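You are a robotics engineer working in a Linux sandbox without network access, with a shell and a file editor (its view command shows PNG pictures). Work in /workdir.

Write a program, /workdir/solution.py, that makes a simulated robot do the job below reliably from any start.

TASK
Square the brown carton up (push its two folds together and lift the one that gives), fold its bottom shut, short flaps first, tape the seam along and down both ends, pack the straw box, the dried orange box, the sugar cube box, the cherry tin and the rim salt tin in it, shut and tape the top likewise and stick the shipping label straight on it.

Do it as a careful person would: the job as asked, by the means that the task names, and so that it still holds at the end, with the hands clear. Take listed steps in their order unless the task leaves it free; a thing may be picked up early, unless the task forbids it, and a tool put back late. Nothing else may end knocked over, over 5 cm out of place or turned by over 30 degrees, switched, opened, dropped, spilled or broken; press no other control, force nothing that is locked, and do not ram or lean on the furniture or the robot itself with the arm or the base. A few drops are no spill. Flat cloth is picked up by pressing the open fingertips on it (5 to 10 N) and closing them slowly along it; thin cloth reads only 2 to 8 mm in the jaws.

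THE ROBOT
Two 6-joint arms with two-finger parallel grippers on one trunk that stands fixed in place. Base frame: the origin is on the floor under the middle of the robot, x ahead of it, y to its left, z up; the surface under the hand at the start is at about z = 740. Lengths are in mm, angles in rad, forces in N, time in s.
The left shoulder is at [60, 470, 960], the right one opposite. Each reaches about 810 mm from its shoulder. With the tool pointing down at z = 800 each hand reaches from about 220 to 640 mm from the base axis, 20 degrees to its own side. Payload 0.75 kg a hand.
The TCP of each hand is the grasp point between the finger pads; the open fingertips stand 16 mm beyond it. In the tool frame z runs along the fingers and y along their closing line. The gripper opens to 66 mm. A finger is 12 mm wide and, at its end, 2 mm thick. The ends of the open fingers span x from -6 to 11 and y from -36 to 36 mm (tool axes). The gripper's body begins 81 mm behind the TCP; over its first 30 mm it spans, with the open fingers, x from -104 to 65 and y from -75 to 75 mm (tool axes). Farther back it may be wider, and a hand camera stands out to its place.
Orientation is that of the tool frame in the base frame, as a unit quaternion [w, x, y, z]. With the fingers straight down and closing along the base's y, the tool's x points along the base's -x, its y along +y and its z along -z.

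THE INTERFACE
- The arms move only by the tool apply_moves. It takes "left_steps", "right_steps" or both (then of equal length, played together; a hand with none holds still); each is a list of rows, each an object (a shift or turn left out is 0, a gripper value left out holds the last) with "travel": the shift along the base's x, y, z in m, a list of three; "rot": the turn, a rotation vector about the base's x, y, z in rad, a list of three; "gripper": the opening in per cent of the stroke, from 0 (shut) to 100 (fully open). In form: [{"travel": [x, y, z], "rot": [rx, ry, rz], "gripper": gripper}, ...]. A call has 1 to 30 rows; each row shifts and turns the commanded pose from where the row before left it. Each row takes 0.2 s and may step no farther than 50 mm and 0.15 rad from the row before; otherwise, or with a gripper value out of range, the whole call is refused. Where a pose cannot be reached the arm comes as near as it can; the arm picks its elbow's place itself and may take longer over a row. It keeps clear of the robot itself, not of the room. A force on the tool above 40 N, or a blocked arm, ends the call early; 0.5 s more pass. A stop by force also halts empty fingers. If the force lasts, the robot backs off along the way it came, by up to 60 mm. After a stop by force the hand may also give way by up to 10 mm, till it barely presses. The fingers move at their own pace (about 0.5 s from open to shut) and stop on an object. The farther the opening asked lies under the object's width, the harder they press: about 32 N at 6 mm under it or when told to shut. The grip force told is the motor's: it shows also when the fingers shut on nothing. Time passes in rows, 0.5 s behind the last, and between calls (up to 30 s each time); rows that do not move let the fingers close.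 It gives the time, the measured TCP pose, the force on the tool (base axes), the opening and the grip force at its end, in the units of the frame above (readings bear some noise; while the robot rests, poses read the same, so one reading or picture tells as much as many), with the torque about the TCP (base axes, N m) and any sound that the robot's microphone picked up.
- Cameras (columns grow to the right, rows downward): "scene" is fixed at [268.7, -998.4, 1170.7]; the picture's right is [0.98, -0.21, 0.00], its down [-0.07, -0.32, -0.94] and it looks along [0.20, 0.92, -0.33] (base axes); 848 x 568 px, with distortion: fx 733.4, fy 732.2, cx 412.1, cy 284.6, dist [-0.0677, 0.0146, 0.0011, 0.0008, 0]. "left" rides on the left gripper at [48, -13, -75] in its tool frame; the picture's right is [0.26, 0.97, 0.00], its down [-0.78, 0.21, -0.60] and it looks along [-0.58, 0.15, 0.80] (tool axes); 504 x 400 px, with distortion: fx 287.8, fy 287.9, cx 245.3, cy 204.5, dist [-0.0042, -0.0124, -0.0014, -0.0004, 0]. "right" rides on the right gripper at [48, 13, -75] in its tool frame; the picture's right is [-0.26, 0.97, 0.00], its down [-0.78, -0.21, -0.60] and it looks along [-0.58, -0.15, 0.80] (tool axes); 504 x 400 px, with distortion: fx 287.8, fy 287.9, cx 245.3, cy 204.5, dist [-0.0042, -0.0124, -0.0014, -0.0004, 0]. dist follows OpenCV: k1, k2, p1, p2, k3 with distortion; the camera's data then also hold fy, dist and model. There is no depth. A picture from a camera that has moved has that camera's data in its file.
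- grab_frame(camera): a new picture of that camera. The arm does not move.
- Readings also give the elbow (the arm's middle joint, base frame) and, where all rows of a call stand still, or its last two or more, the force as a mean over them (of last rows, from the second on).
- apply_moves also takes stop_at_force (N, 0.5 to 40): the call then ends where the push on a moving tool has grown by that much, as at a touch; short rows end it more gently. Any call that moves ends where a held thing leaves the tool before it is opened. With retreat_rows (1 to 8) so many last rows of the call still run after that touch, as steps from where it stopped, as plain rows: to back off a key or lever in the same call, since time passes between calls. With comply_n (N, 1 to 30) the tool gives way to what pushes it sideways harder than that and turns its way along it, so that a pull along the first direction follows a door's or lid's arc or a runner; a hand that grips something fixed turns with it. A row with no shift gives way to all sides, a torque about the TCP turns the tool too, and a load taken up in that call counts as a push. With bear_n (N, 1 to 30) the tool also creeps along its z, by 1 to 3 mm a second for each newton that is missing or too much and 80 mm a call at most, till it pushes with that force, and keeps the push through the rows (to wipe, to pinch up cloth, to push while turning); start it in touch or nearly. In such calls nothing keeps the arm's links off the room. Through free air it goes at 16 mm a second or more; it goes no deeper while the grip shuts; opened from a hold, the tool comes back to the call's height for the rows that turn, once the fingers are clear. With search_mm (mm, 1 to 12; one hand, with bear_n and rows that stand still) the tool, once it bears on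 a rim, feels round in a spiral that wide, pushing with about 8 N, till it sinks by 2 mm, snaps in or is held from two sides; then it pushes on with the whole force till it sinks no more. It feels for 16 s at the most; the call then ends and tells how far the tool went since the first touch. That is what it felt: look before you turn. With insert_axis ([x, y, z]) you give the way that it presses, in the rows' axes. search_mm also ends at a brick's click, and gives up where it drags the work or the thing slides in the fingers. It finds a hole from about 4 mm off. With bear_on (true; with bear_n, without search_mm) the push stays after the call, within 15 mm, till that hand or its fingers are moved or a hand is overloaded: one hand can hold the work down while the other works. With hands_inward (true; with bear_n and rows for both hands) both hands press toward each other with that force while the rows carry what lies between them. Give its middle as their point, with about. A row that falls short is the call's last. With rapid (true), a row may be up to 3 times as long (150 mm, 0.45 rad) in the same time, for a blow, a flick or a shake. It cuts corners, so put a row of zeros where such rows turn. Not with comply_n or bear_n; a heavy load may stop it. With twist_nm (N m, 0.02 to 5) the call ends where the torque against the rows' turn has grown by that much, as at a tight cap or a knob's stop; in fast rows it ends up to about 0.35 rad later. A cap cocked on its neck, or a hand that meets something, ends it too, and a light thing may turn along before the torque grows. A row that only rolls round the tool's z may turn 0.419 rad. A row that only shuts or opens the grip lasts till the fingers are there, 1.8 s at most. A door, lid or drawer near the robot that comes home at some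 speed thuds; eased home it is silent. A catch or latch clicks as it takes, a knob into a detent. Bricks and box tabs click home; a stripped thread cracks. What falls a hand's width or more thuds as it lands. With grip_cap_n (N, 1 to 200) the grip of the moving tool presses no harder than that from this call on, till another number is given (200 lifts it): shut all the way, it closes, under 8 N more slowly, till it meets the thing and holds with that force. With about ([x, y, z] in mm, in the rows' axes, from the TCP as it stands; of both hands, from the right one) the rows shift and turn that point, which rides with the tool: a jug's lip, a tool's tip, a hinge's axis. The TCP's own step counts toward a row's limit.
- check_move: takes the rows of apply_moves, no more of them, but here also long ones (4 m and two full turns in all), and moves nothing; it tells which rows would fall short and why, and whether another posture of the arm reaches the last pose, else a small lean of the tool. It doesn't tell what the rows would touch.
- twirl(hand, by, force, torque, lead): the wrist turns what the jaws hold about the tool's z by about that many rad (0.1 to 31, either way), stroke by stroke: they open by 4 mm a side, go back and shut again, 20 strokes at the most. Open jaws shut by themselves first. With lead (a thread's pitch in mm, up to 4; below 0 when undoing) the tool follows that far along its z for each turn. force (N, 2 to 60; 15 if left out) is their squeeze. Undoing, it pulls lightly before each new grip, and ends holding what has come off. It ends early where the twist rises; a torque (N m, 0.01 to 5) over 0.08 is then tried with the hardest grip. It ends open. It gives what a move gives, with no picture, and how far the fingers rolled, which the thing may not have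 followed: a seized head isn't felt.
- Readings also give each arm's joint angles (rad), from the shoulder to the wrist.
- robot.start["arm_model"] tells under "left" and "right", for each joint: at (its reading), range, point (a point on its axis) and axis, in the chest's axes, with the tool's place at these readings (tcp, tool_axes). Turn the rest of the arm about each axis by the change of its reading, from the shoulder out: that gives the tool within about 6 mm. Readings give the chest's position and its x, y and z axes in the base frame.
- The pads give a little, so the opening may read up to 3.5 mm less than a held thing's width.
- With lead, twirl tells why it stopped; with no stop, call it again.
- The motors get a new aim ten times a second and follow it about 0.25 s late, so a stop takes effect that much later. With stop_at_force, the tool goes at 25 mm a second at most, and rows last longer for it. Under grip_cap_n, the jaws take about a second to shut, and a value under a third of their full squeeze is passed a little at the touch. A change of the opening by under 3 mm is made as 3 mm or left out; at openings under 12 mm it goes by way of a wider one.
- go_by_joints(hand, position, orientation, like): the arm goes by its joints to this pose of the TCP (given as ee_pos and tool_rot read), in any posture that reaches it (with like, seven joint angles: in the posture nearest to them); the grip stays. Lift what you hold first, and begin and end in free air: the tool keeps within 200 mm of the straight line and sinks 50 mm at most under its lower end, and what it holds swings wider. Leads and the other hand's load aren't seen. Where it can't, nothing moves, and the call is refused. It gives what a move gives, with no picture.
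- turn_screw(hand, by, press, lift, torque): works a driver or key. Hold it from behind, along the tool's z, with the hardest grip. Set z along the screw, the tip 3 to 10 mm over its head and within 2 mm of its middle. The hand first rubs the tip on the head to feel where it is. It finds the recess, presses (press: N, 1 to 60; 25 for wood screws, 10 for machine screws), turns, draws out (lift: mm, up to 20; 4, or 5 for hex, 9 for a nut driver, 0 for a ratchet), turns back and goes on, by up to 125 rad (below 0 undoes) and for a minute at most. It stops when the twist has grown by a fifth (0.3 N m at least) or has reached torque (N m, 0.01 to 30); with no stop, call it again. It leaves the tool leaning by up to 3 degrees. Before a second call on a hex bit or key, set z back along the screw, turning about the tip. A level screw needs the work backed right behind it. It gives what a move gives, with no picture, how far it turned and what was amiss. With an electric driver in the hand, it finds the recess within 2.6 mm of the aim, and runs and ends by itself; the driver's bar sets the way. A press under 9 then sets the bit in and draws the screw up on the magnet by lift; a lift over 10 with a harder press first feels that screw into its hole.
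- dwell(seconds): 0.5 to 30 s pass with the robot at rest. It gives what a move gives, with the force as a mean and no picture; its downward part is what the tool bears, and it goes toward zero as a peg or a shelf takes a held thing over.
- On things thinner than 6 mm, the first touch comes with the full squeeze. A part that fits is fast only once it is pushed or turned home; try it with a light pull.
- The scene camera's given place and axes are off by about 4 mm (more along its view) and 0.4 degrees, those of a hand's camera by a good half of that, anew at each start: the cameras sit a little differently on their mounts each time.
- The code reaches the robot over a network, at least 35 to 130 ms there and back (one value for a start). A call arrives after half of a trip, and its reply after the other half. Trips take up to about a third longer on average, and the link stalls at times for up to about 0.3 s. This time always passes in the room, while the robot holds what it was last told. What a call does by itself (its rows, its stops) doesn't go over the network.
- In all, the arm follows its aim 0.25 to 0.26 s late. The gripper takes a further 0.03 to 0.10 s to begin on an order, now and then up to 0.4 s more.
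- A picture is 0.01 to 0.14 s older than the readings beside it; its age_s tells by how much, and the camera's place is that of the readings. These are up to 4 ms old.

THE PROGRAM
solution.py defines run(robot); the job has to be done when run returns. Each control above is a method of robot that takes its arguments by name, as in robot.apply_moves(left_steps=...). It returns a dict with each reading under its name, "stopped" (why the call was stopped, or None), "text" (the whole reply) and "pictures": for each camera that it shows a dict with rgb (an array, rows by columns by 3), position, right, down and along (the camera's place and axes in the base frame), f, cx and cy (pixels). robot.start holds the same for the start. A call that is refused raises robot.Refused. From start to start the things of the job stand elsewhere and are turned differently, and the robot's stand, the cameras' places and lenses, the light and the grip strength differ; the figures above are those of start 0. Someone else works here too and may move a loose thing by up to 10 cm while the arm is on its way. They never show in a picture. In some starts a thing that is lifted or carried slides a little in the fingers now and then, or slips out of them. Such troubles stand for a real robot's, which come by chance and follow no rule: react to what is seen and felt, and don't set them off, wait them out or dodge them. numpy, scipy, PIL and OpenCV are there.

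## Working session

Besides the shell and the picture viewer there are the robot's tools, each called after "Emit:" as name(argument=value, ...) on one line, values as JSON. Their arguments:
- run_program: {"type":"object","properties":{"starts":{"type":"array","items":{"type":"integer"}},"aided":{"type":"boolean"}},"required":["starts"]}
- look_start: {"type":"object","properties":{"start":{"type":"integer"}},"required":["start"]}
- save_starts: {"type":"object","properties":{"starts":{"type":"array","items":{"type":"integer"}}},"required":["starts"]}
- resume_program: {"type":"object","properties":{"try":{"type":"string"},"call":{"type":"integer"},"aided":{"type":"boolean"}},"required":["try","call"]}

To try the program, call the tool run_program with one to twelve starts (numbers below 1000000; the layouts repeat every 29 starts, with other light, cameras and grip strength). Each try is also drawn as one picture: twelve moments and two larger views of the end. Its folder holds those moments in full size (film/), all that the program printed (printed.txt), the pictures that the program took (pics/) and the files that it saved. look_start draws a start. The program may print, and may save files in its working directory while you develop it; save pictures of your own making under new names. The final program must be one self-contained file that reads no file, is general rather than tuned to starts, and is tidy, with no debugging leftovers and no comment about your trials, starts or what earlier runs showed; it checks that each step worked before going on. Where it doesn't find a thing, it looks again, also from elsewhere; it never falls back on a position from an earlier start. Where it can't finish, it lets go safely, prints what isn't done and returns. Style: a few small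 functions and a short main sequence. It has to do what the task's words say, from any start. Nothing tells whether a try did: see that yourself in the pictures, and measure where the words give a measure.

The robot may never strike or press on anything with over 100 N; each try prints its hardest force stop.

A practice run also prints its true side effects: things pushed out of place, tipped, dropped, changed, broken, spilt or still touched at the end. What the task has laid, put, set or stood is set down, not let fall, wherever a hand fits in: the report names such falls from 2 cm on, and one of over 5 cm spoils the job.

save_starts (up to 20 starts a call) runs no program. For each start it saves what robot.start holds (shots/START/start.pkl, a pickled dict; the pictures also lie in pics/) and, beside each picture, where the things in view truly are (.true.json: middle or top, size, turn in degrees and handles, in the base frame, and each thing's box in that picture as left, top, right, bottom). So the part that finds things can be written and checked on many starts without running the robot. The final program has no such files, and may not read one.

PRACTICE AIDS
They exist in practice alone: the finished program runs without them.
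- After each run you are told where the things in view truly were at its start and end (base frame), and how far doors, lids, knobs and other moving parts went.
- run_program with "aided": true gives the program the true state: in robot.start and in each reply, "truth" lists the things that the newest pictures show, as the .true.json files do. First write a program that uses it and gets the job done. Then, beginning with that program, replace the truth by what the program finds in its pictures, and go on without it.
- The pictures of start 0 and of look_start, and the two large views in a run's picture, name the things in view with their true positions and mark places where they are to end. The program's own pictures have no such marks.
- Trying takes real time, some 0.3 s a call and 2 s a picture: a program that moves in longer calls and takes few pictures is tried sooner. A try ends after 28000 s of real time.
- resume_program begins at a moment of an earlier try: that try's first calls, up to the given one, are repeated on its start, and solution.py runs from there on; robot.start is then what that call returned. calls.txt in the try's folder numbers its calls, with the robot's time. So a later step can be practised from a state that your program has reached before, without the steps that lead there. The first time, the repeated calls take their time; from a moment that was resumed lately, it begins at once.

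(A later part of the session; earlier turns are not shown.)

View /workdir/runs/085_start19/film.png

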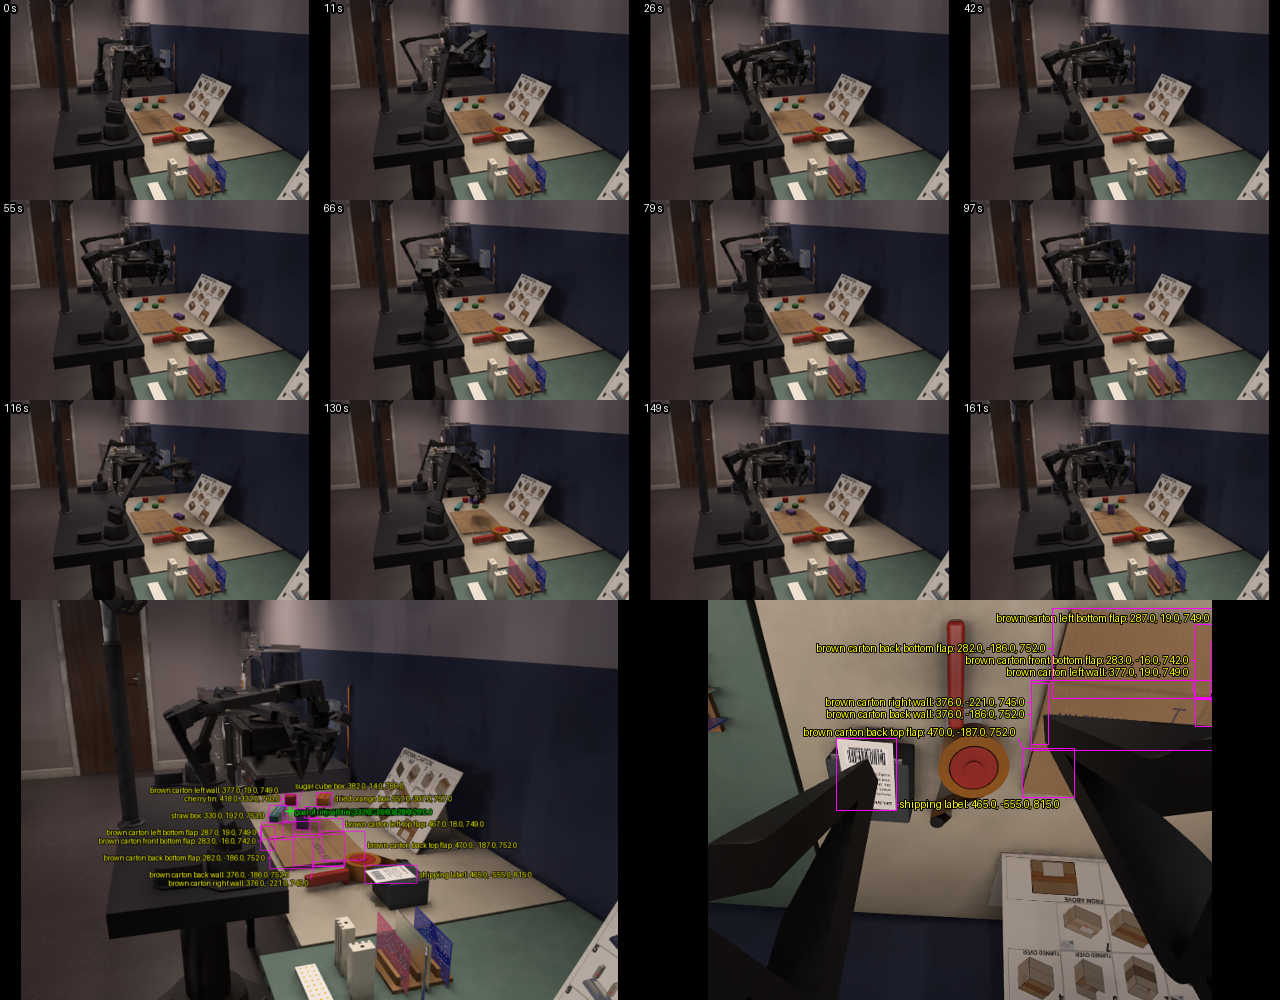

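```bash
cd /workdir && wc -l *.py | tail -40 && cat core.py
```

```text
    13 g2.py
    39 gun.py
   222 job.py
    23 lay.py
    17 lay2.py
   135 lib.py
    14 mont.py
    11 o1.py
    22 p1.py
     8 p2.py
    13 p3.py
    11 p4.py
    26 p5.py
     3 p6.py
   209 see.py
   163 see_old.py
     9 sheet.py
     8 solution.py
    17 sq2.py
   434 steps.py
   440 steps_old.py
     9 t1.py
     4 t10.py
    16 t11.py
    19 t12.py
    19 t13.py
    21 t14.py
    38 t15.py
     9 t16.py
    24 t2.py
     7 t3.py
    13 t4.py
     5 t5.py
    17 t6.py
    12 t7.py
     7 t8.py
    21 t9.py
    55 vis.py
     3 vs.py
  3893 total
import cv2
import numpy as np
from scipy.ndimage import map_coordinates
from scipy.optimize import least_squares
from scipy.spatial.transform import Rotation

X, Y, Z = np.eye(3)
TABLE = 740.0


class Failed(Exception):
    """A step that could not be done."""


# ---------------------------------------------------------------- geometry

def vec(*values):
    return np.array(values, float)


def unit(v):
    return np.asarray(v, float) / np.linalg.norm(v)


def rot(vector):
    return cv2.Rodrigues(np.asarray(vector, float))[0]


def turn(axis, degrees):
    return rot(unit(axis) * np.radians(degrees))


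def rotvec(matrix):
    return Rotation.from_matrix(matrix).as_rotvec()


def cos(degrees):
    return np.cos(np.radians(degrees))


def sin(degrees):
    return np.sin(np.radians(degrees))


def level(degrees):
    return vec(cos(degrees), sin(degrees), 0)


def bearing(v):
    return np.degrees(np.arctan2(v[1], v[0]))


def pose(position=(0, 0, 0), axes=np.eye(3)):
    m = np.eye(4)
    m[:3, :3], m[:3, 3] = axes, position
    return m


def inverse(m):
    return pose(-m[:3, :3].T @ m[:3, 3], m[:3, :3].T)


def apply(m, points):
    return np.asarray(points, float) @ m[:3, :3].T + m[:3, 3]


def shifted(m, by):
    return pose(m[:3, 3] + by, m[:3, :3])


def axes_from(z, x=None, y=None):
    """Axes with the given z and with x (or y) as near as may be to the one given."""
    z = unit(z)
    y = unit(np.cross(z, x)) if x is not None else unit(y - z * (z @ y))
    return np.column_stack([np.cross(y, z), y, z])


def between(a, b, t):
    return pose(a[:3, 3] + (b[:3, 3] - a[:3, 3]) * t, rot(rotvec(b[:3, :3] @ a[:3, :3].T) * t) @ a[:3, :3])


def gap(a, b):
    """Distance (mm) and angle (rad) between two poses."""
    return np.linalg.norm(a[:3, 3] - b[:3, 3]), np.linalg.norm(rotvec(b[:3, :3] @ a[:3, :3].T))


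# ---------------------------------------------------------------- the arms

UPPER_ARM, FOREARM, HAND, CRANK = 305.94, 300.0, 199.7, 0.1974
LOW = vec(-3.054, -1.815, 0.035, -3.054, -1.833, -3.054)
HIGH = vec(3.054, 1.222, 3.107, 3.054, 2.199, 3.054)
SOFTNESS = vec(0.33, 0.33, 0.25, 0.7, 0.4, 3.0)     # of the joints, in degrees per N m
STROKE = 66.0


class Arm:
    """Kinematics of one arm, the errors of its readings and what it was last told."""

    def __init__(self, name, side):
        self.name, self.side = name, side
        self.shoulder = vec(60, 470 * side, 960)
        self.camera = pose((48, -13 * side, -75), axes_from((-0.577, 0.154 * side, 0.802), x=(0.257 * side, 0.966, 0)))
        self.offset = np.zeros(6)       # true joint angles less the read ones
        self.mount = np.zeros(6)        # the camera's true place on the hand less the given one
        self.tip = np.zeros(3)          # the fingers' true place on the hand less the given one
        self.bias = np.zeros(6)         # learned part of how far the joints trail everywhere
        self.trim = np.zeros(6)         # and in the present posture
        self.slack = np.zeros(6)        # which way each joint last moved, -1 to 1
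        self.load = np.zeros(3)         # the force that the tool is to exert
        self.adrift = False             # whether its command is known only roughly
        self.read = self.q = self.aim = None

    def chain(self, q):
        """Tool pose, and a point on and the direction of each joint's axis."""
        base = rot(-self.side * q[0] * Z)
        elbow = self.shoulder + base @ rot(Y * (q[1] + CRANK)) @ Z * UPPER_ARM
        fore = base @ rot(Y * (q[1] + q[2]))
        wrist = elbow + fore[:, 2] * FOREARM
        rolled = fore @ rot(-self.side * q[3] * Z)
        tool = rolled @ rot(Y * q[4]) @ rot(-self.side * q[5] * Z)
        points = np.array([self.shoulder, self.shoulder, elbow, wrist, wrist, wrist])
        axes = np.array([-self.side * Z, base[:, 1], base[:, 1],
                         -self.side * fore[:, 2], rolled[:, 1], -self.side * tool[:, 2]])
        return pose(wrist + tool[:, 2] * HAND, tool), points, axes

    def nominal(self, q):
        return self.chain(q)[0]

    def forward(self, q):
        return self.nominal(q) @ pose(self.tip)

    def solutions(self, tool, margin=0.08):
        """The elbow-up joint angles that give this tool pose, within the joints' ranges."""
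        w = apply(tool, -self.tip - Z * HAND) - self.shoulder
        d = np.linalg.norm(w)
        if not 120 < d < UPPER_ARM + FOREARM - 3:
            return []
        heading, slope = np.arctan2(w[1], w[0]), np.arctan2(np.hypot(w[0], w[1]), w[2])
        upper = slope - np.arccos((UPPER_ARM ** 2 + d * d - FOREARM ** 2) / (2 * UPPER_ARM * d)) - CRANK
        fore = slope + np.arccos((FOREARM ** 2 + d * d - UPPER_ARM ** 2) / (2 * FOREARM * d))
        m = (rot(heading * Z) @ rot(fore * Y)).T @ tool[:3, :3]
        found = []
        for s in (1, -1):
            q = vec(-self.side * heading, upper, fore - upper, -self.side * np.arctan2(s * m[1, 2], s * m[0, 2]),
                    s * np.arccos(np.clip(m[2, 2], -1, 1)), -self.side * np.arctan2(s * m[2, 1], -s * m[2, 0]))
            if (q - self.offset > LOW + margin).all() and (q - self.offset < HIGH - margin).all():
                found.append(q)
        return found

    def solve(self, tool, near):
        found = self.solutions(tool)
        if not found:
            raise Failed(f"the {self.name} arm cannot reach {np.round(tool[:3, 3])}")
        return min(found, key=lambda q: np.abs(q - near).sum())

    def weight_torques(self, q):
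        """Torque (N m) of the arm's own weight about the shoulder and the elbow."""
        tool, (shoulder, _, elbow, wrist, _, _), axes = self.chain(q)
        ahead = np.cross(axes[1], Z) * 9.81e-3
        hand, fore = wrist + tool[:3, 2] * 75, (elbow + wrist) / 2
        return (ahead @ (0.56 * (elbow - shoulder) + 0.75 * (fore - shoulder) + hand - shoulder),
                ahead @ (0.75 * (fore - elbow) + hand - elbow))

    def true_joints(self, read):
        return read + self.offset + vec(0, np.radians(0.025) * (self.weight_torques(read)[0] - 6), 0, 0, 0, 0)

    def aim_for(self, q, slack):
        """The pose to command so that, after sag, friction and load, the joints truly stand at q."""
        shoulder, elbow = self.weight_torques(q)
        tool, points, axes = self.chain(q)
        wrist = axes @ np.cross(Z, tool[:3, 2])
        sag = vec(0, -0.18 * shoulder, -0.08 * elbow, -0.55 * wrist[3], -0.35 * wrist[4], 0)
        friction = vec(0.2, 0.44 + 0.08 * abs(shoulder), 0.45, 0.17, 0.21, 0.24)
        strain = SOFTNESS * (np.cross(axes, tool[:3, 3] - points) @ self.load) / 1000
        lead = np.radians(sag + friction * slack + strain) + self.bias + self.trim
        return self.nominal(2 * q - self.true_joints(q) + lead)

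    @property
    def goal(self):
        """Where the tool is meant to be."""
        return self.forward(self.q)

    @property
    def tool(self):
        """Where the tool truly is."""
        return self.forward(self.true_joints(self.read))


class Rig:
    """Both arms and the cameras, in true coordinates."""

    def __init__(self, robot):
        self.robot = robot
        self.left, self.right = self.arms = Arm("left", 1), Arm("right", -1)
        self.tones, self.heard = {}, ""
        self.take(robot.start)
        for arm in self.arms:
            self.jump(arm, parked(arm))

    def take(self, reply):
        if "left_ee_pos" in reply:
            self.reply = reply
            for arm in self.arms:
                arm.read = np.delete(reply[arm.name + "_joint angles"], 2).astype(float)
        return reply

    def call(self, control, **arguments):
        reply = getattr(self.robot, control)(**arguments)
        self.heard += "".join(line for line in reply["text"].splitlines() if line.startswith("heard"))
        return self.take(reply)

    def jump(self, arm, q):
        """Go far by the robot's own planner, which also makes its command known."""
        arm.q, arm.slack, arm.trim = q, np.sign(q - arm.read), np.zeros(6)
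        arm.aim, arm.adrift = arm.aim_for(q, arm.slack), False
        self.call("go_by_joints", hand=arm.name, position=arm.aim[:3, 3].tolist(), like=np.insert(q, 2, 0).tolist(),
                  orientation=np.roll(Rotation.from_matrix(arm.aim[:3, :3]).as_quat(), 1).tolist())

    def resync(self, arm):
        arm.q, arm.slack, arm.trim, arm.load = arm.true_joints(arm.read), np.zeros(6), np.zeros(6), np.zeros(3)
        arm.aim, arm.adrift = arm.aim_for(arm.q, arm.slack), True

    def width(self, arm):
        return self.reply[arm.name + "_grip_width"]

    def force(self, arm):
        return np.array(self.reply[arm.name + "_force"], float)

    def look(self, arm=None):
        """A new picture from a hand's camera, or from the scene's."""
        name = arm.name if arm else "scene"
        view = View(self.call("grab_frame", camera=name)["pictures"][name], arm)
        self.tones.setdefault(name, view.balance(self.tones.get(name)))
        return view

    def play(self, tracks, grips=None, loads=None, **options):
        """Run through lists of joint angles, one row each, easing into the loads."""
        count = max(len(track) for track in tracks.values())
        for first in range(0, count, 30):
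            steps = {}
            for arm, track in tracks.items():
                rows = steps[arm.name + "_steps"] = []
                for i in range(first, min(first + 30, count)):
                    q = track[min(i, len(track) - 1)]
                    arm.slack = np.clip(arm.slack + (q - arm.q) / 0.004, -1, 1)
                    arm.trim = arm.trim * np.exp(-np.abs(q - arm.q) / 0.1)
                    if loads and arm in loads:
                        arm.load = arm.load + (loads[arm] - arm.load) / (count - i)
                    aim = arm.aim_for(q, arm.slack)
                    distance, angle = gap(arm.aim, aim)
                    aim = between(arm.aim, aim, min(1, 49.5 / max(distance, 1), 0.149 / max(angle, 0.01)))
                    rows.append({"travel": ((aim[:3, 3] - arm.aim[:3, 3]) / 1000).tolist(),
                                 "rot": rotvec(aim[:3, :3] @ arm.aim[:3, :3].T).tolist()})
                    if grips and arm in grips:
                        rows[-1]["gripper"] = float(np.clip(100 * grips[arm] / STROKE, 0, 100))
                    arm.q, arm.aim = q, aim
            reply = self.call("apply_moves", **steps, **options)
            if reply["stopped"] or "out of reach" in reply["text"]:
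                for arm in tracks:
                    self.resync(arm)
                raise Failed(f"a move was cut short: {reply['stopped'] or 'out of reach'}")

    def move(self, ways, speed=120, grips=None, **options):
        """Move the tools in straight lines through their lists of poses, in step with each other."""
        tracks = {arm: [arm.q] for arm in ways}
        for poses in zip(*ways.values()):
            starts = [arm.forward(tracks[arm][-1]) for arm in ways]
            longest = max(max(d, 330 * a) for d, a in map(gap, starts, poses))
            count = max(1, int(np.ceil(longest / (0.2 * speed))))
            for arm, start, end in zip(ways, starts, poses):
                for i in range(count):
                    tracks[arm].append(arm.solve(between(start, end, (i + 1) / count), tracks[arm][-1]))
        self.play({arm: track[1:] for arm, track in tracks.items()}, grips, **options)

    def go(self, arm, *poses, grip=None, **options):
        self.move({arm: poses}, grips=None if grip is None else {arm: grip}, **options)

    def swing(self, targets, grips=None, speed=190):
        """Move to the given joint angles through joint space."""
        tracks = {}
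        for arm, q in targets.items():
            if arm.adrift or q[4] * arm.q[4] < 0.03:
                self.jump(arm, q)
            fine = [arm.forward(arm.q + (q - arm.q) * t) for t in np.linspace(0, 1, 13)]
            longest = 12 * max(max(d, 330 * a) for d, a in map(gap, fine, fine[1:]))
            count = int(max(longest, 200 * np.abs(q - arm.q).max()) / (0.2 * speed)) + 1
            tracks[arm] = [arm.q + (q - arm.q) * (i + 1) / count for i in range(count)]
        self.play(tracks, grips)

    def grip(self, arm, width, **options):
        self.play({arm: [arm.q]}, {arm: width}, **options)

    def bear(self, loads, rows=4):
        """Where the tools stand, come to exert these forces."""
        self.play({arm: [arm.q] * rows for arm in loads}, loads=loads)

    def settle(self, *arms, within=1.2):
        """In free air, take out what the joints still trail."""
        for _ in range(3):
            late = [arm for arm in arms if gap(arm.tool, arm.goal)[0] > within]
            if not late:
                return
            for arm in late:
                error = arm.q - arm.true_joints(arm.read)
                off = np.abs(error) > 0.0015
                arm.bias = arm.bias + 0.1 * error
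                arm.trim = arm.trim + off * np.where(error * arm.slack > 0, 0.8, 0.4) * error
                arm.slack = np.where(off, np.sign(error), arm.slack)
            self.play({arm: [arm.q] for arm in late})


# ---------------------------------------------------------------- pictures

CARD_WARMTH = 0.35      # log(red / blue) of the carton, above the table's


class View:
    """A picture, with the true place of the camera that took it."""

    def __init__(self, picture, arm=None):
        self.rgb, self.arm = picture["rgb"], arm
        self.matrix = np.array([[picture["f"], 0, picture["cx"]], [0, picture["fy"], picture["cy"]], [0, 0, 1]])
        self.dist = np.array(picture["dist"], float)
        self.pose = pose(picture["position"], axes_from(picture["along"], x=picture["right"]))
        if arm:
            self.read = arm.read
            self.on_hand = inverse(arm.nominal(arm.read)) @ self.pose
            self.place()
        smooth = cv2.GaussianBlur(self.rgb.astype(np.float32), (0, 0), 0.7) + 4
        red, green, blue = np.log(smooth).transpose(2, 0, 1)
        self.warm, self.green, self.bright = red - blue, green - (red + blue) / 2, smooth.max(2)

    def place(self):
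        """Work out a hand camera's true pose from what is known of its arm's errors."""
        arm = self.arm
        self.mounted = pose(self.on_hand[:3, 3] + arm.mount[:3], rot(arm.mount[3:]) @ self.on_hand[:3, :3])
        self.tool = arm.forward(arm.true_joints(self.read))
< truncated lines 379-397 >
...s like the carton, and how much like the table."""
        plain = ramp(np.abs(self.green - 0.01), 0.17, 0.1)
        warm = ramp(self.warm, 0.02, CARD_WARMTH - 0.02)
        return (warm * plain * ramp(self.warm, 0.72, 0.58) * ramp(self.bright, 28, 42),
                (1 - warm) * ramp(self.bright, 45, 60))

    def tinted(self, warm, green):
        """How much each pixel has this colour, and how much another one."""
        share = (self.warm * warm + self.green * green) / (warm ** 2 + green ** 2)
        astray = np.abs(self.warm * green - self.green * warm) / (warm ** 2 + green ** 2)
        inside = ramp(share, 0.25, 0.65) * ramp(astray / np.maximum(share, 0.5), 0.5, 0.3) * ramp(self.bright, 18, 30)
        return inside, (1 - inside) * ramp(self.bright, 45, 60)

    def project(self, points, camera=None):
        camera = self.pose if camera is None else camera
        c = (np.asarray(points, float) - camera[:3, 3]) @ camera[:3, :3]
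        depth = np.maximum(c[..., 2], 5)
        x, y = c[..., 0] / depth, c[..., 1] / depth
        k1, k2, p1, p2, k3 = self.dist
        r2 = np.minimum(x * x + y * y, 1.6)
        scale = 1 + r2 * (k1 + r2 * (k2 + r2 * k3))
        u = x * scale + 2 * p1 * x * y + p2 * (r2 + 2 * x * x)
        v = y * scale + p1 * (r2 + 2 * y * y) + 2 * p2 * x * y
        return np.stack([u, v], -1) * self.matrix[[0, 1], [0, 1]] + self.matrix[:2, 2]

    def sample(self, image, points, outside=0):
        uv = self.project(points)
        return map_coordinates(image, [uv[..., 1], uv[..., 0]], order=1, cval=outside)

    def on_level(self, pixels, z):
        flat = cv2.undistortPoints(np.asarray(pixels, float).reshape(-1, 1, 2), self.matrix, self.dist).reshape(-1, 2)
        rays = np.c_[flat, np.ones(len(flat))] @ self.pose[:3, :3].T
        return self.pose[:3, 3] + rays * ((z - self.pose[2, 3]) / rays[:, 2:])


# ---------------------------------------------------------------- fitting shapes to pictures

CUBE = np.array([[i, j, k] for i in (-0.5, 0.5) for j in (-0.5, 0.5) for k in (-0.5, 0.5)])


def block(centre, size, axes=np.eye(3)):
    return np.asarray(centre, float) + (CUBE * size) @ axes.T


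def drum(centre, diameter, height):
    ring = np.linspace(0, 360, 32, endpoint=False)
    return centre + np.array([(cos(a) * diameter / 2, sin(a) * diameter / 2, z * height) for a in ring for z in (-0.5, 0.5)])


def ramp(image, low, high):
    return np.clip((image - low) / (high - low), 0, 1)


def hulls(view, parts, camera=None):
    """The picture of convex parts: their corners' pixels, the order round each, and the mask of all."""
    pixels = view.project(parts, camera)
    rings = [cv2.convexHull(p.astype(np.float32), returnPoints=False)[:, 0] for p in pixels]
    mask = np.zeros(view.bright.shape, np.uint8)
    for p, ring in zip(pixels, rings):
        cv2.fillConvexPoly(mask, np.round(p[ring] * 8).astype(np.int32), 1, shift=3)
    return pixels, rings, cv2.morphologyEx(mask, cv2.MORPH_CLOSE, np.ones((5, 5), np.uint8))


def spots(parts, marks):
    """Points on edges, each given as part, corner, next corner and share of the way."""
    part, first, second = marks[:, :3].astype(int).T
    return parts[part, first] * (1 - marks[:, 3:]) + parts[part, second] * marks[:, 3:]


def outline(view, parts, camera=None, spacing=6):
    """Marks along the parts' common outline, with their pixels and outward normals."""
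    pixels, rings, mask = hulls(view, parts, camera)
    marks, normals = [(0, 0, 0, 0)], [(0, 0)]
    for part, (p, ring) in enumerate(zip(pixels, rings)):
        for i, j in zip(ring, np.roll(ring, -1)):
            edge = p[j] - p[i]
            length = np.linalg.norm(edge)
            if 0.5 * spacing < length < 2000:
                normal = vec(edge[1], -edge[0]) / length
                count = max(1, int(length / spacing))
                marks += [(part, i, j, (k + 0.5) / count) for k in range(count)]
                normals += [normal * np.sign(normal @ (p[i] - p.mean(0)))] * count
    marks, normals = np.array(marks, float)[1:], np.array(normals, float)[1:]
    at = view.project(spots(parts, marks), camera)
    beyond = at + 2 * normals
    keep = map_coordinates(mask, [beyond[:, 1], beyond[:, 0]], order=0, cval=1) == 0
    return marks[keep], at[keep], normals[keep]


def find_steps(inside, outside, at, normals, reach):
    """Along each normal, the pixel where 'inside' gives way to 'outside', and whether there is one."""
    along = np.arange(-reach - 3, reach + 3.1, 0.5)
    line = at[:, None] + normals[:, None] * along[None, :, None]
    ins, outs = (map_coordinates(image, [line[..., 1], line[..., 0]], order=1) for image in (inside, outside))
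    ins, outs = (np.lib.stride_tricks.sliding_window_view(a, 13, axis=1) for a in (ins, outs))
    score = ins[..., :5].mean(2) * outs[..., 8:].mean(2)
    best = np.argmax(score * (1 - 0.2 * np.abs(along[6:-6]) / reach), 1)
    rows = np.arange(len(at))
    share = ins[rows, best] / (ins[rows, best] + outs[rows, best] + 1e-3)
    return score[rows, best] > 0.5, at + normals * (along[best + 6] + (share.sum(1) - 6.5) / 2)[:, None]


def fit(pictures, build, start, sigma, reaches, spacing=6):
    """Adjust the numbers of a shape, build(numbers), until its outline lies on the pictures' edges.

    Each picture is a view, its images of inside and outside, and which of the parts they show.
    Returns the numbers and the share of the outline's visible marks that found their edge."""
    numbers = np.array(start, float)
    for reach in reaches:
        parts, matches, seen = build(numbers), [], 0
        for view, (inside, outside), which in pictures:
            marks, at, normals = outline(view, parts[which], spacing=spacing)
            if len(marks):
                found, edge = find_steps(inside, outside, at, normals, reach)
                matches.append((view, which, marks[found], edge[found], normals[found]))
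                seen += (map_coordinates(inside + outside, [at[:, 1], at[:, 0]], order=0) > 0.5).sum()

        def misses(x):
            shape = build(x)
            return np.concatenate([((view.project(spots(shape[which], marks)) - edge) * normals).sum(1)
                                   for view, which, marks, edge, normals in matches] + [(x - start) / sigma])

        numbers = least_squares(misses, numbers, loss="soft_l1", f_scale=max(0.5, reach / 8),
                                x_scale=sigma, max_nfev=8).x
    return numbers, (np.abs(misses(numbers)[:-len(numbers)]) < 1.5).sum() / max(seen, 25)


def layers(views, colours, which=slice(None)):
    return [(view, colours(view), which) for view in views]


def search(views, parts, colours, headings, allowed=None):
    """The score, and the x, y and heading, at which these parts cover the most of their colour with the least round them."""
    xs, ys, height = np.arange(80, 880, 4.0), np.arange(-740, 720, 4.0), parts[..., 2].mean()
    grid = np.stack([*np.meshgrid(xs, ys, indexing="ij"), np.full((len(xs), len(ys)), TABLE + height)], -1)
    inside, outside = np.sum([[view.sample(image, grid) for image in colours(view)] for view in views], 0)
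    evidence = (inside / np.maximum(inside + outside, 1)).astype(np.float32)
    half, best = int(np.abs(parts[..., :2]).max() / 2.8) + 7, (-1, None)
    for heading in headings:
        mask = np.zeros((2 * half + 1,) * 2, np.uint8)
        for corners in parts @ turn(Z, heading).T:
            cv2.fillConvexPoly(mask, cv2.convexHull(np.round(corners[:, 1::-1] / 4 + half).astype(np.int32)), 1)
        rim = cv2.dilate(mask, cv2.getStructuringElement(cv2.MORPH_ELLIPSE, (13, 13))) - mask
        score = cv2.filter2D(evidence, -1, mask / mask.sum() - rim / rim.sum(), borderType=cv2.BORDER_CONSTANT)
        if allowed:
            score[~allowed(grid[..., :2])] = -1
        i, j = np.unravel_index(score.argmax(), score.shape)
        if score[i, j] > best[0]:
            best = score[i, j], vec(xs[i], ys[j], heading)
    return best


# ---------------------------------------------------------------- the carton's shape

LENGTH, WIDTH, BOARD, FLAP = 240.0, 170.0, 3.6, 86.0
HINGE_HEIGHTS = 51.0, 47.0      # of the long and the short flaps, from the walls' middle


def carton_parts(square, bottom=(0, 0, 0, 0), top=(0, 0, 0, 0)):
    """Walls and flaps round the carton's middle: x along it, y across it, z to its top.

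    square is the angle at the folds; the flaps' angles go front, right, back, left, and 90 is shut."""
    across = vec(-cos(square), sin(square), 0) * WIDTH / 2
    corners = [X * LENGTH / 2 - across, -X * LENGTH / 2 - across, -X * LENGTH / 2 + across, X * LENGTH / 2 + across]
    parts = []
    for i in range(4):
        first, second = corners[i], corners[(i + 1) % 4]
        span, along, height = np.linalg.norm(second - first), unit(second - first), HINGE_HEIGHTS[i % 2]
        inward = vec(along[1], -along[0], 0)
        middle = (first + second - inward * BOARD) / 2
        parts.append(block(middle, (span, BOARD, 2 * height), np.column_stack([along, inward, Z])))
        for end, angle in ((-Z, bottom[i]), (Z, top[i])):
            out, face = end * cos(angle) + inward * sin(angle), inward * cos(angle) - end * sin(angle)
            parts.append(block(middle + end * height + out * FLAP / 2, (span - 4, BOARD, FLAP),
                               np.column_stack([along, face, out])))
    return np.array(parts)


def on_table(x, y, heading, z=0):
    return pose((x, y, TABLE + z), turn(Z, heading))


LYING = np.column_stack([Y, Z, X])      # the carton on its front wall, its top away from the robot
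FLAT = apply(pose(Z * (BOARD + WIDTH / 2 * sin(2)), LYING), carton_parts(2))
FINGERTIPS = np.array([[(x, side * (STROKE / 2 + y), z)
                        for z, xs, ys in ((16, (-1.2, 8.6), (0, 1.5)), (-6, (-7, 12.9), (1, 11.7)))
                        for x in xs for y in ys] for side in (1, -1)])


# ---------------------------------------------------------------- finding the flat carton, and calibrating on it

def fit_fingers(arm, views):
    """Find the camera's place on the hand from where the open fingertips show."""
    for reach in (18, 8, 4, 3):
        matches = []
        for view in views:
            view.place()
            marks, at, normals = outline(view, FINGERTIPS, view.mounted, spacing=4)
            light = ramp(view.bright / np.percentile(view.bright[:150], 70), 0.35, 0.8)
            found, edge = find_steps(1 - light, light, at, normals, reach)
            found &= spots(FINGERTIPS, marks)[:, 2] > -4
            matches.append((view, spots(FINGERTIPS, marks[found]), edge[found], normals[found]))

        def misses(x):
            return np.concatenate([((view.project(points, shifted(view.mounted, x - arm.mount[:3])) - edge) * normals)
                                   .sum(1) for view, points, edge, normals in matches] + [x / 2.5])

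        arm.mount[:3] = least_squares(misses, arm.mount[:3], loss="soft_l1", f_scale=0.5).x


def fit_arms(arms, views, place):
    """Find the errors of the arms' readings, and the flat carton's place, from pictures of it."""
    spread = np.r_[np.radians([1, 0.7, 0.7, 2, 2, 2, 0.25, 0.25, 0.25]), 1.5, 1.5, 1.5]
    sigma, start = np.r_[100, 100, 20, spread, spread], np.r_[place, np.zeros(24)]
    numbers, images = start, [view.cardboard() for view in views]

    def adopt(x):
        for arm, errors in zip(arms, x[3:].reshape(2, -1)):
            arm.offset, arm.mount[3:], arm.tip = np.split(errors, (6, 9))
        for view in views:
            view.place()
        return apply(on_table(*x[:3]), FLAT)

    for reach in (36, 24, 12, 6, 3, 3):
        parts, matches = adopt(numbers), []
        for view, (inside, outside) in zip(views, images):
            marks, at, normals = outline(view, parts, spacing=9)
            found, edge = find_steps(inside, outside, at, normals, reach)
            matches.append((view, marks[found], edge[found], normals[found]))

        def misses(x):
            shape = adopt(x)
            return np.concatenate([((view.project(spots(shape, marks)) - edge) * normals).sum(1)
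                                   for view, marks, edge, normals in matches] + [2 * (x - start) / sigma])

        numbers = least_squares(misses, numbers, loss="soft_l1", f_scale=max(0.5, reach / 8),
                                x_scale=sigma, max_nfev=5).x
    left = np.abs(misses(numbers)[:-len(numbers)])
    return numbers[:3], (left < 1.5).sum() / len(views)


DOWN = turn(Y, 180)


def viewpoint(arm, eye, target, down):
    """The tool pose that puts the camera at eye, with target above the picture's middle."""
    axes = axes_from(np.subtract(target, eye), y=np.asarray(down, float)) @ turn(X, -10)
    return pose(eye, axes) @ inverse(arm.camera)


def parked(arm):
    return arm.solve(pose((290, 440 * arm.side, 1100), turn(Z, -20 * arm.side) @ DOWN), vec(0, 0, 1.5, 0, 1.5, 0))


def park(rig, *arms):
    rig.swing({arm: parked(arm) for arm in arms}, {arm: STROKE for arm in arms})


def varied_postures(arm, target, count):
    """Joint angles that show the target to the arm's camera and differ as much as may be."""
    chance, found = np.random.default_rng(0), []
    for _ in range(1500):
        eye = chance.uniform((220, -60, 1040), (480, 430, 1260)) * (1, arm.side, 1)
        tool = viewpoint(arm, eye, target, turn(Z, chance.uniform(-180, 180)) @ X)
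        if tool[2, 3] > 980 and tool[0, 3] < 500 and tool[2, 2] < -0.3:
            found += [q for q in arm.solutions(tool, 0.35) if q[4] > 0.35 and abs(q[3]) < 1.5 and abs(q[5]) < 2]
    found, chosen = np.array(found), [parked(arm)]
    for _ in range(count):
        apart = np.linalg.norm((found[:, None] - np.array(chosen)) * (3, 3, 2, 1, 1, 0.7), axis=2).min(1)
        chosen.append(found[apart.argmax()])
    return sorted(chosen[1:], key=lambda q: q[5])


def survey(rig):
    """Find the flat carton and calibrate both arms on it. Returns its x, y and heading, and the pictures."""
    views, place = [], None
    for across in (0, 150, -150):
        for arm in rig.arms:
            tool = viewpoint(arm, (330, 170 * arm.side + across, 1230), (440, across, TABLE), X)
            for q in arm.solutions(tool)[:1]:
                rig.swing({arm: q})
                views.append(rig.look(arm))
                park(rig, arm)
        score, place = search(views, FLAT, View.cardboard, range(-45, 46, 3))
        if score > 0.5:
            break
    else:
        raise Failed("the flat carton was not found")
    for arm in rig.arms:
        for q in varied_postures(arm, vec(*place[:2], TABLE), 8):
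            rig.swing({arm: q})
            views.append(rig.look(arm))
        park(rig, arm)
        fit_fingers(arm, [view for view in views if view.arm is arm])
    place, matched = fit_arms(rig.arms, views, place)
    if matched < 35:
        raise Failed("the arms could not be calibrated on the carton")
    for arm in rig.arms:
        arm.q = arm.true_joints(arm.q)
    return place, views
```

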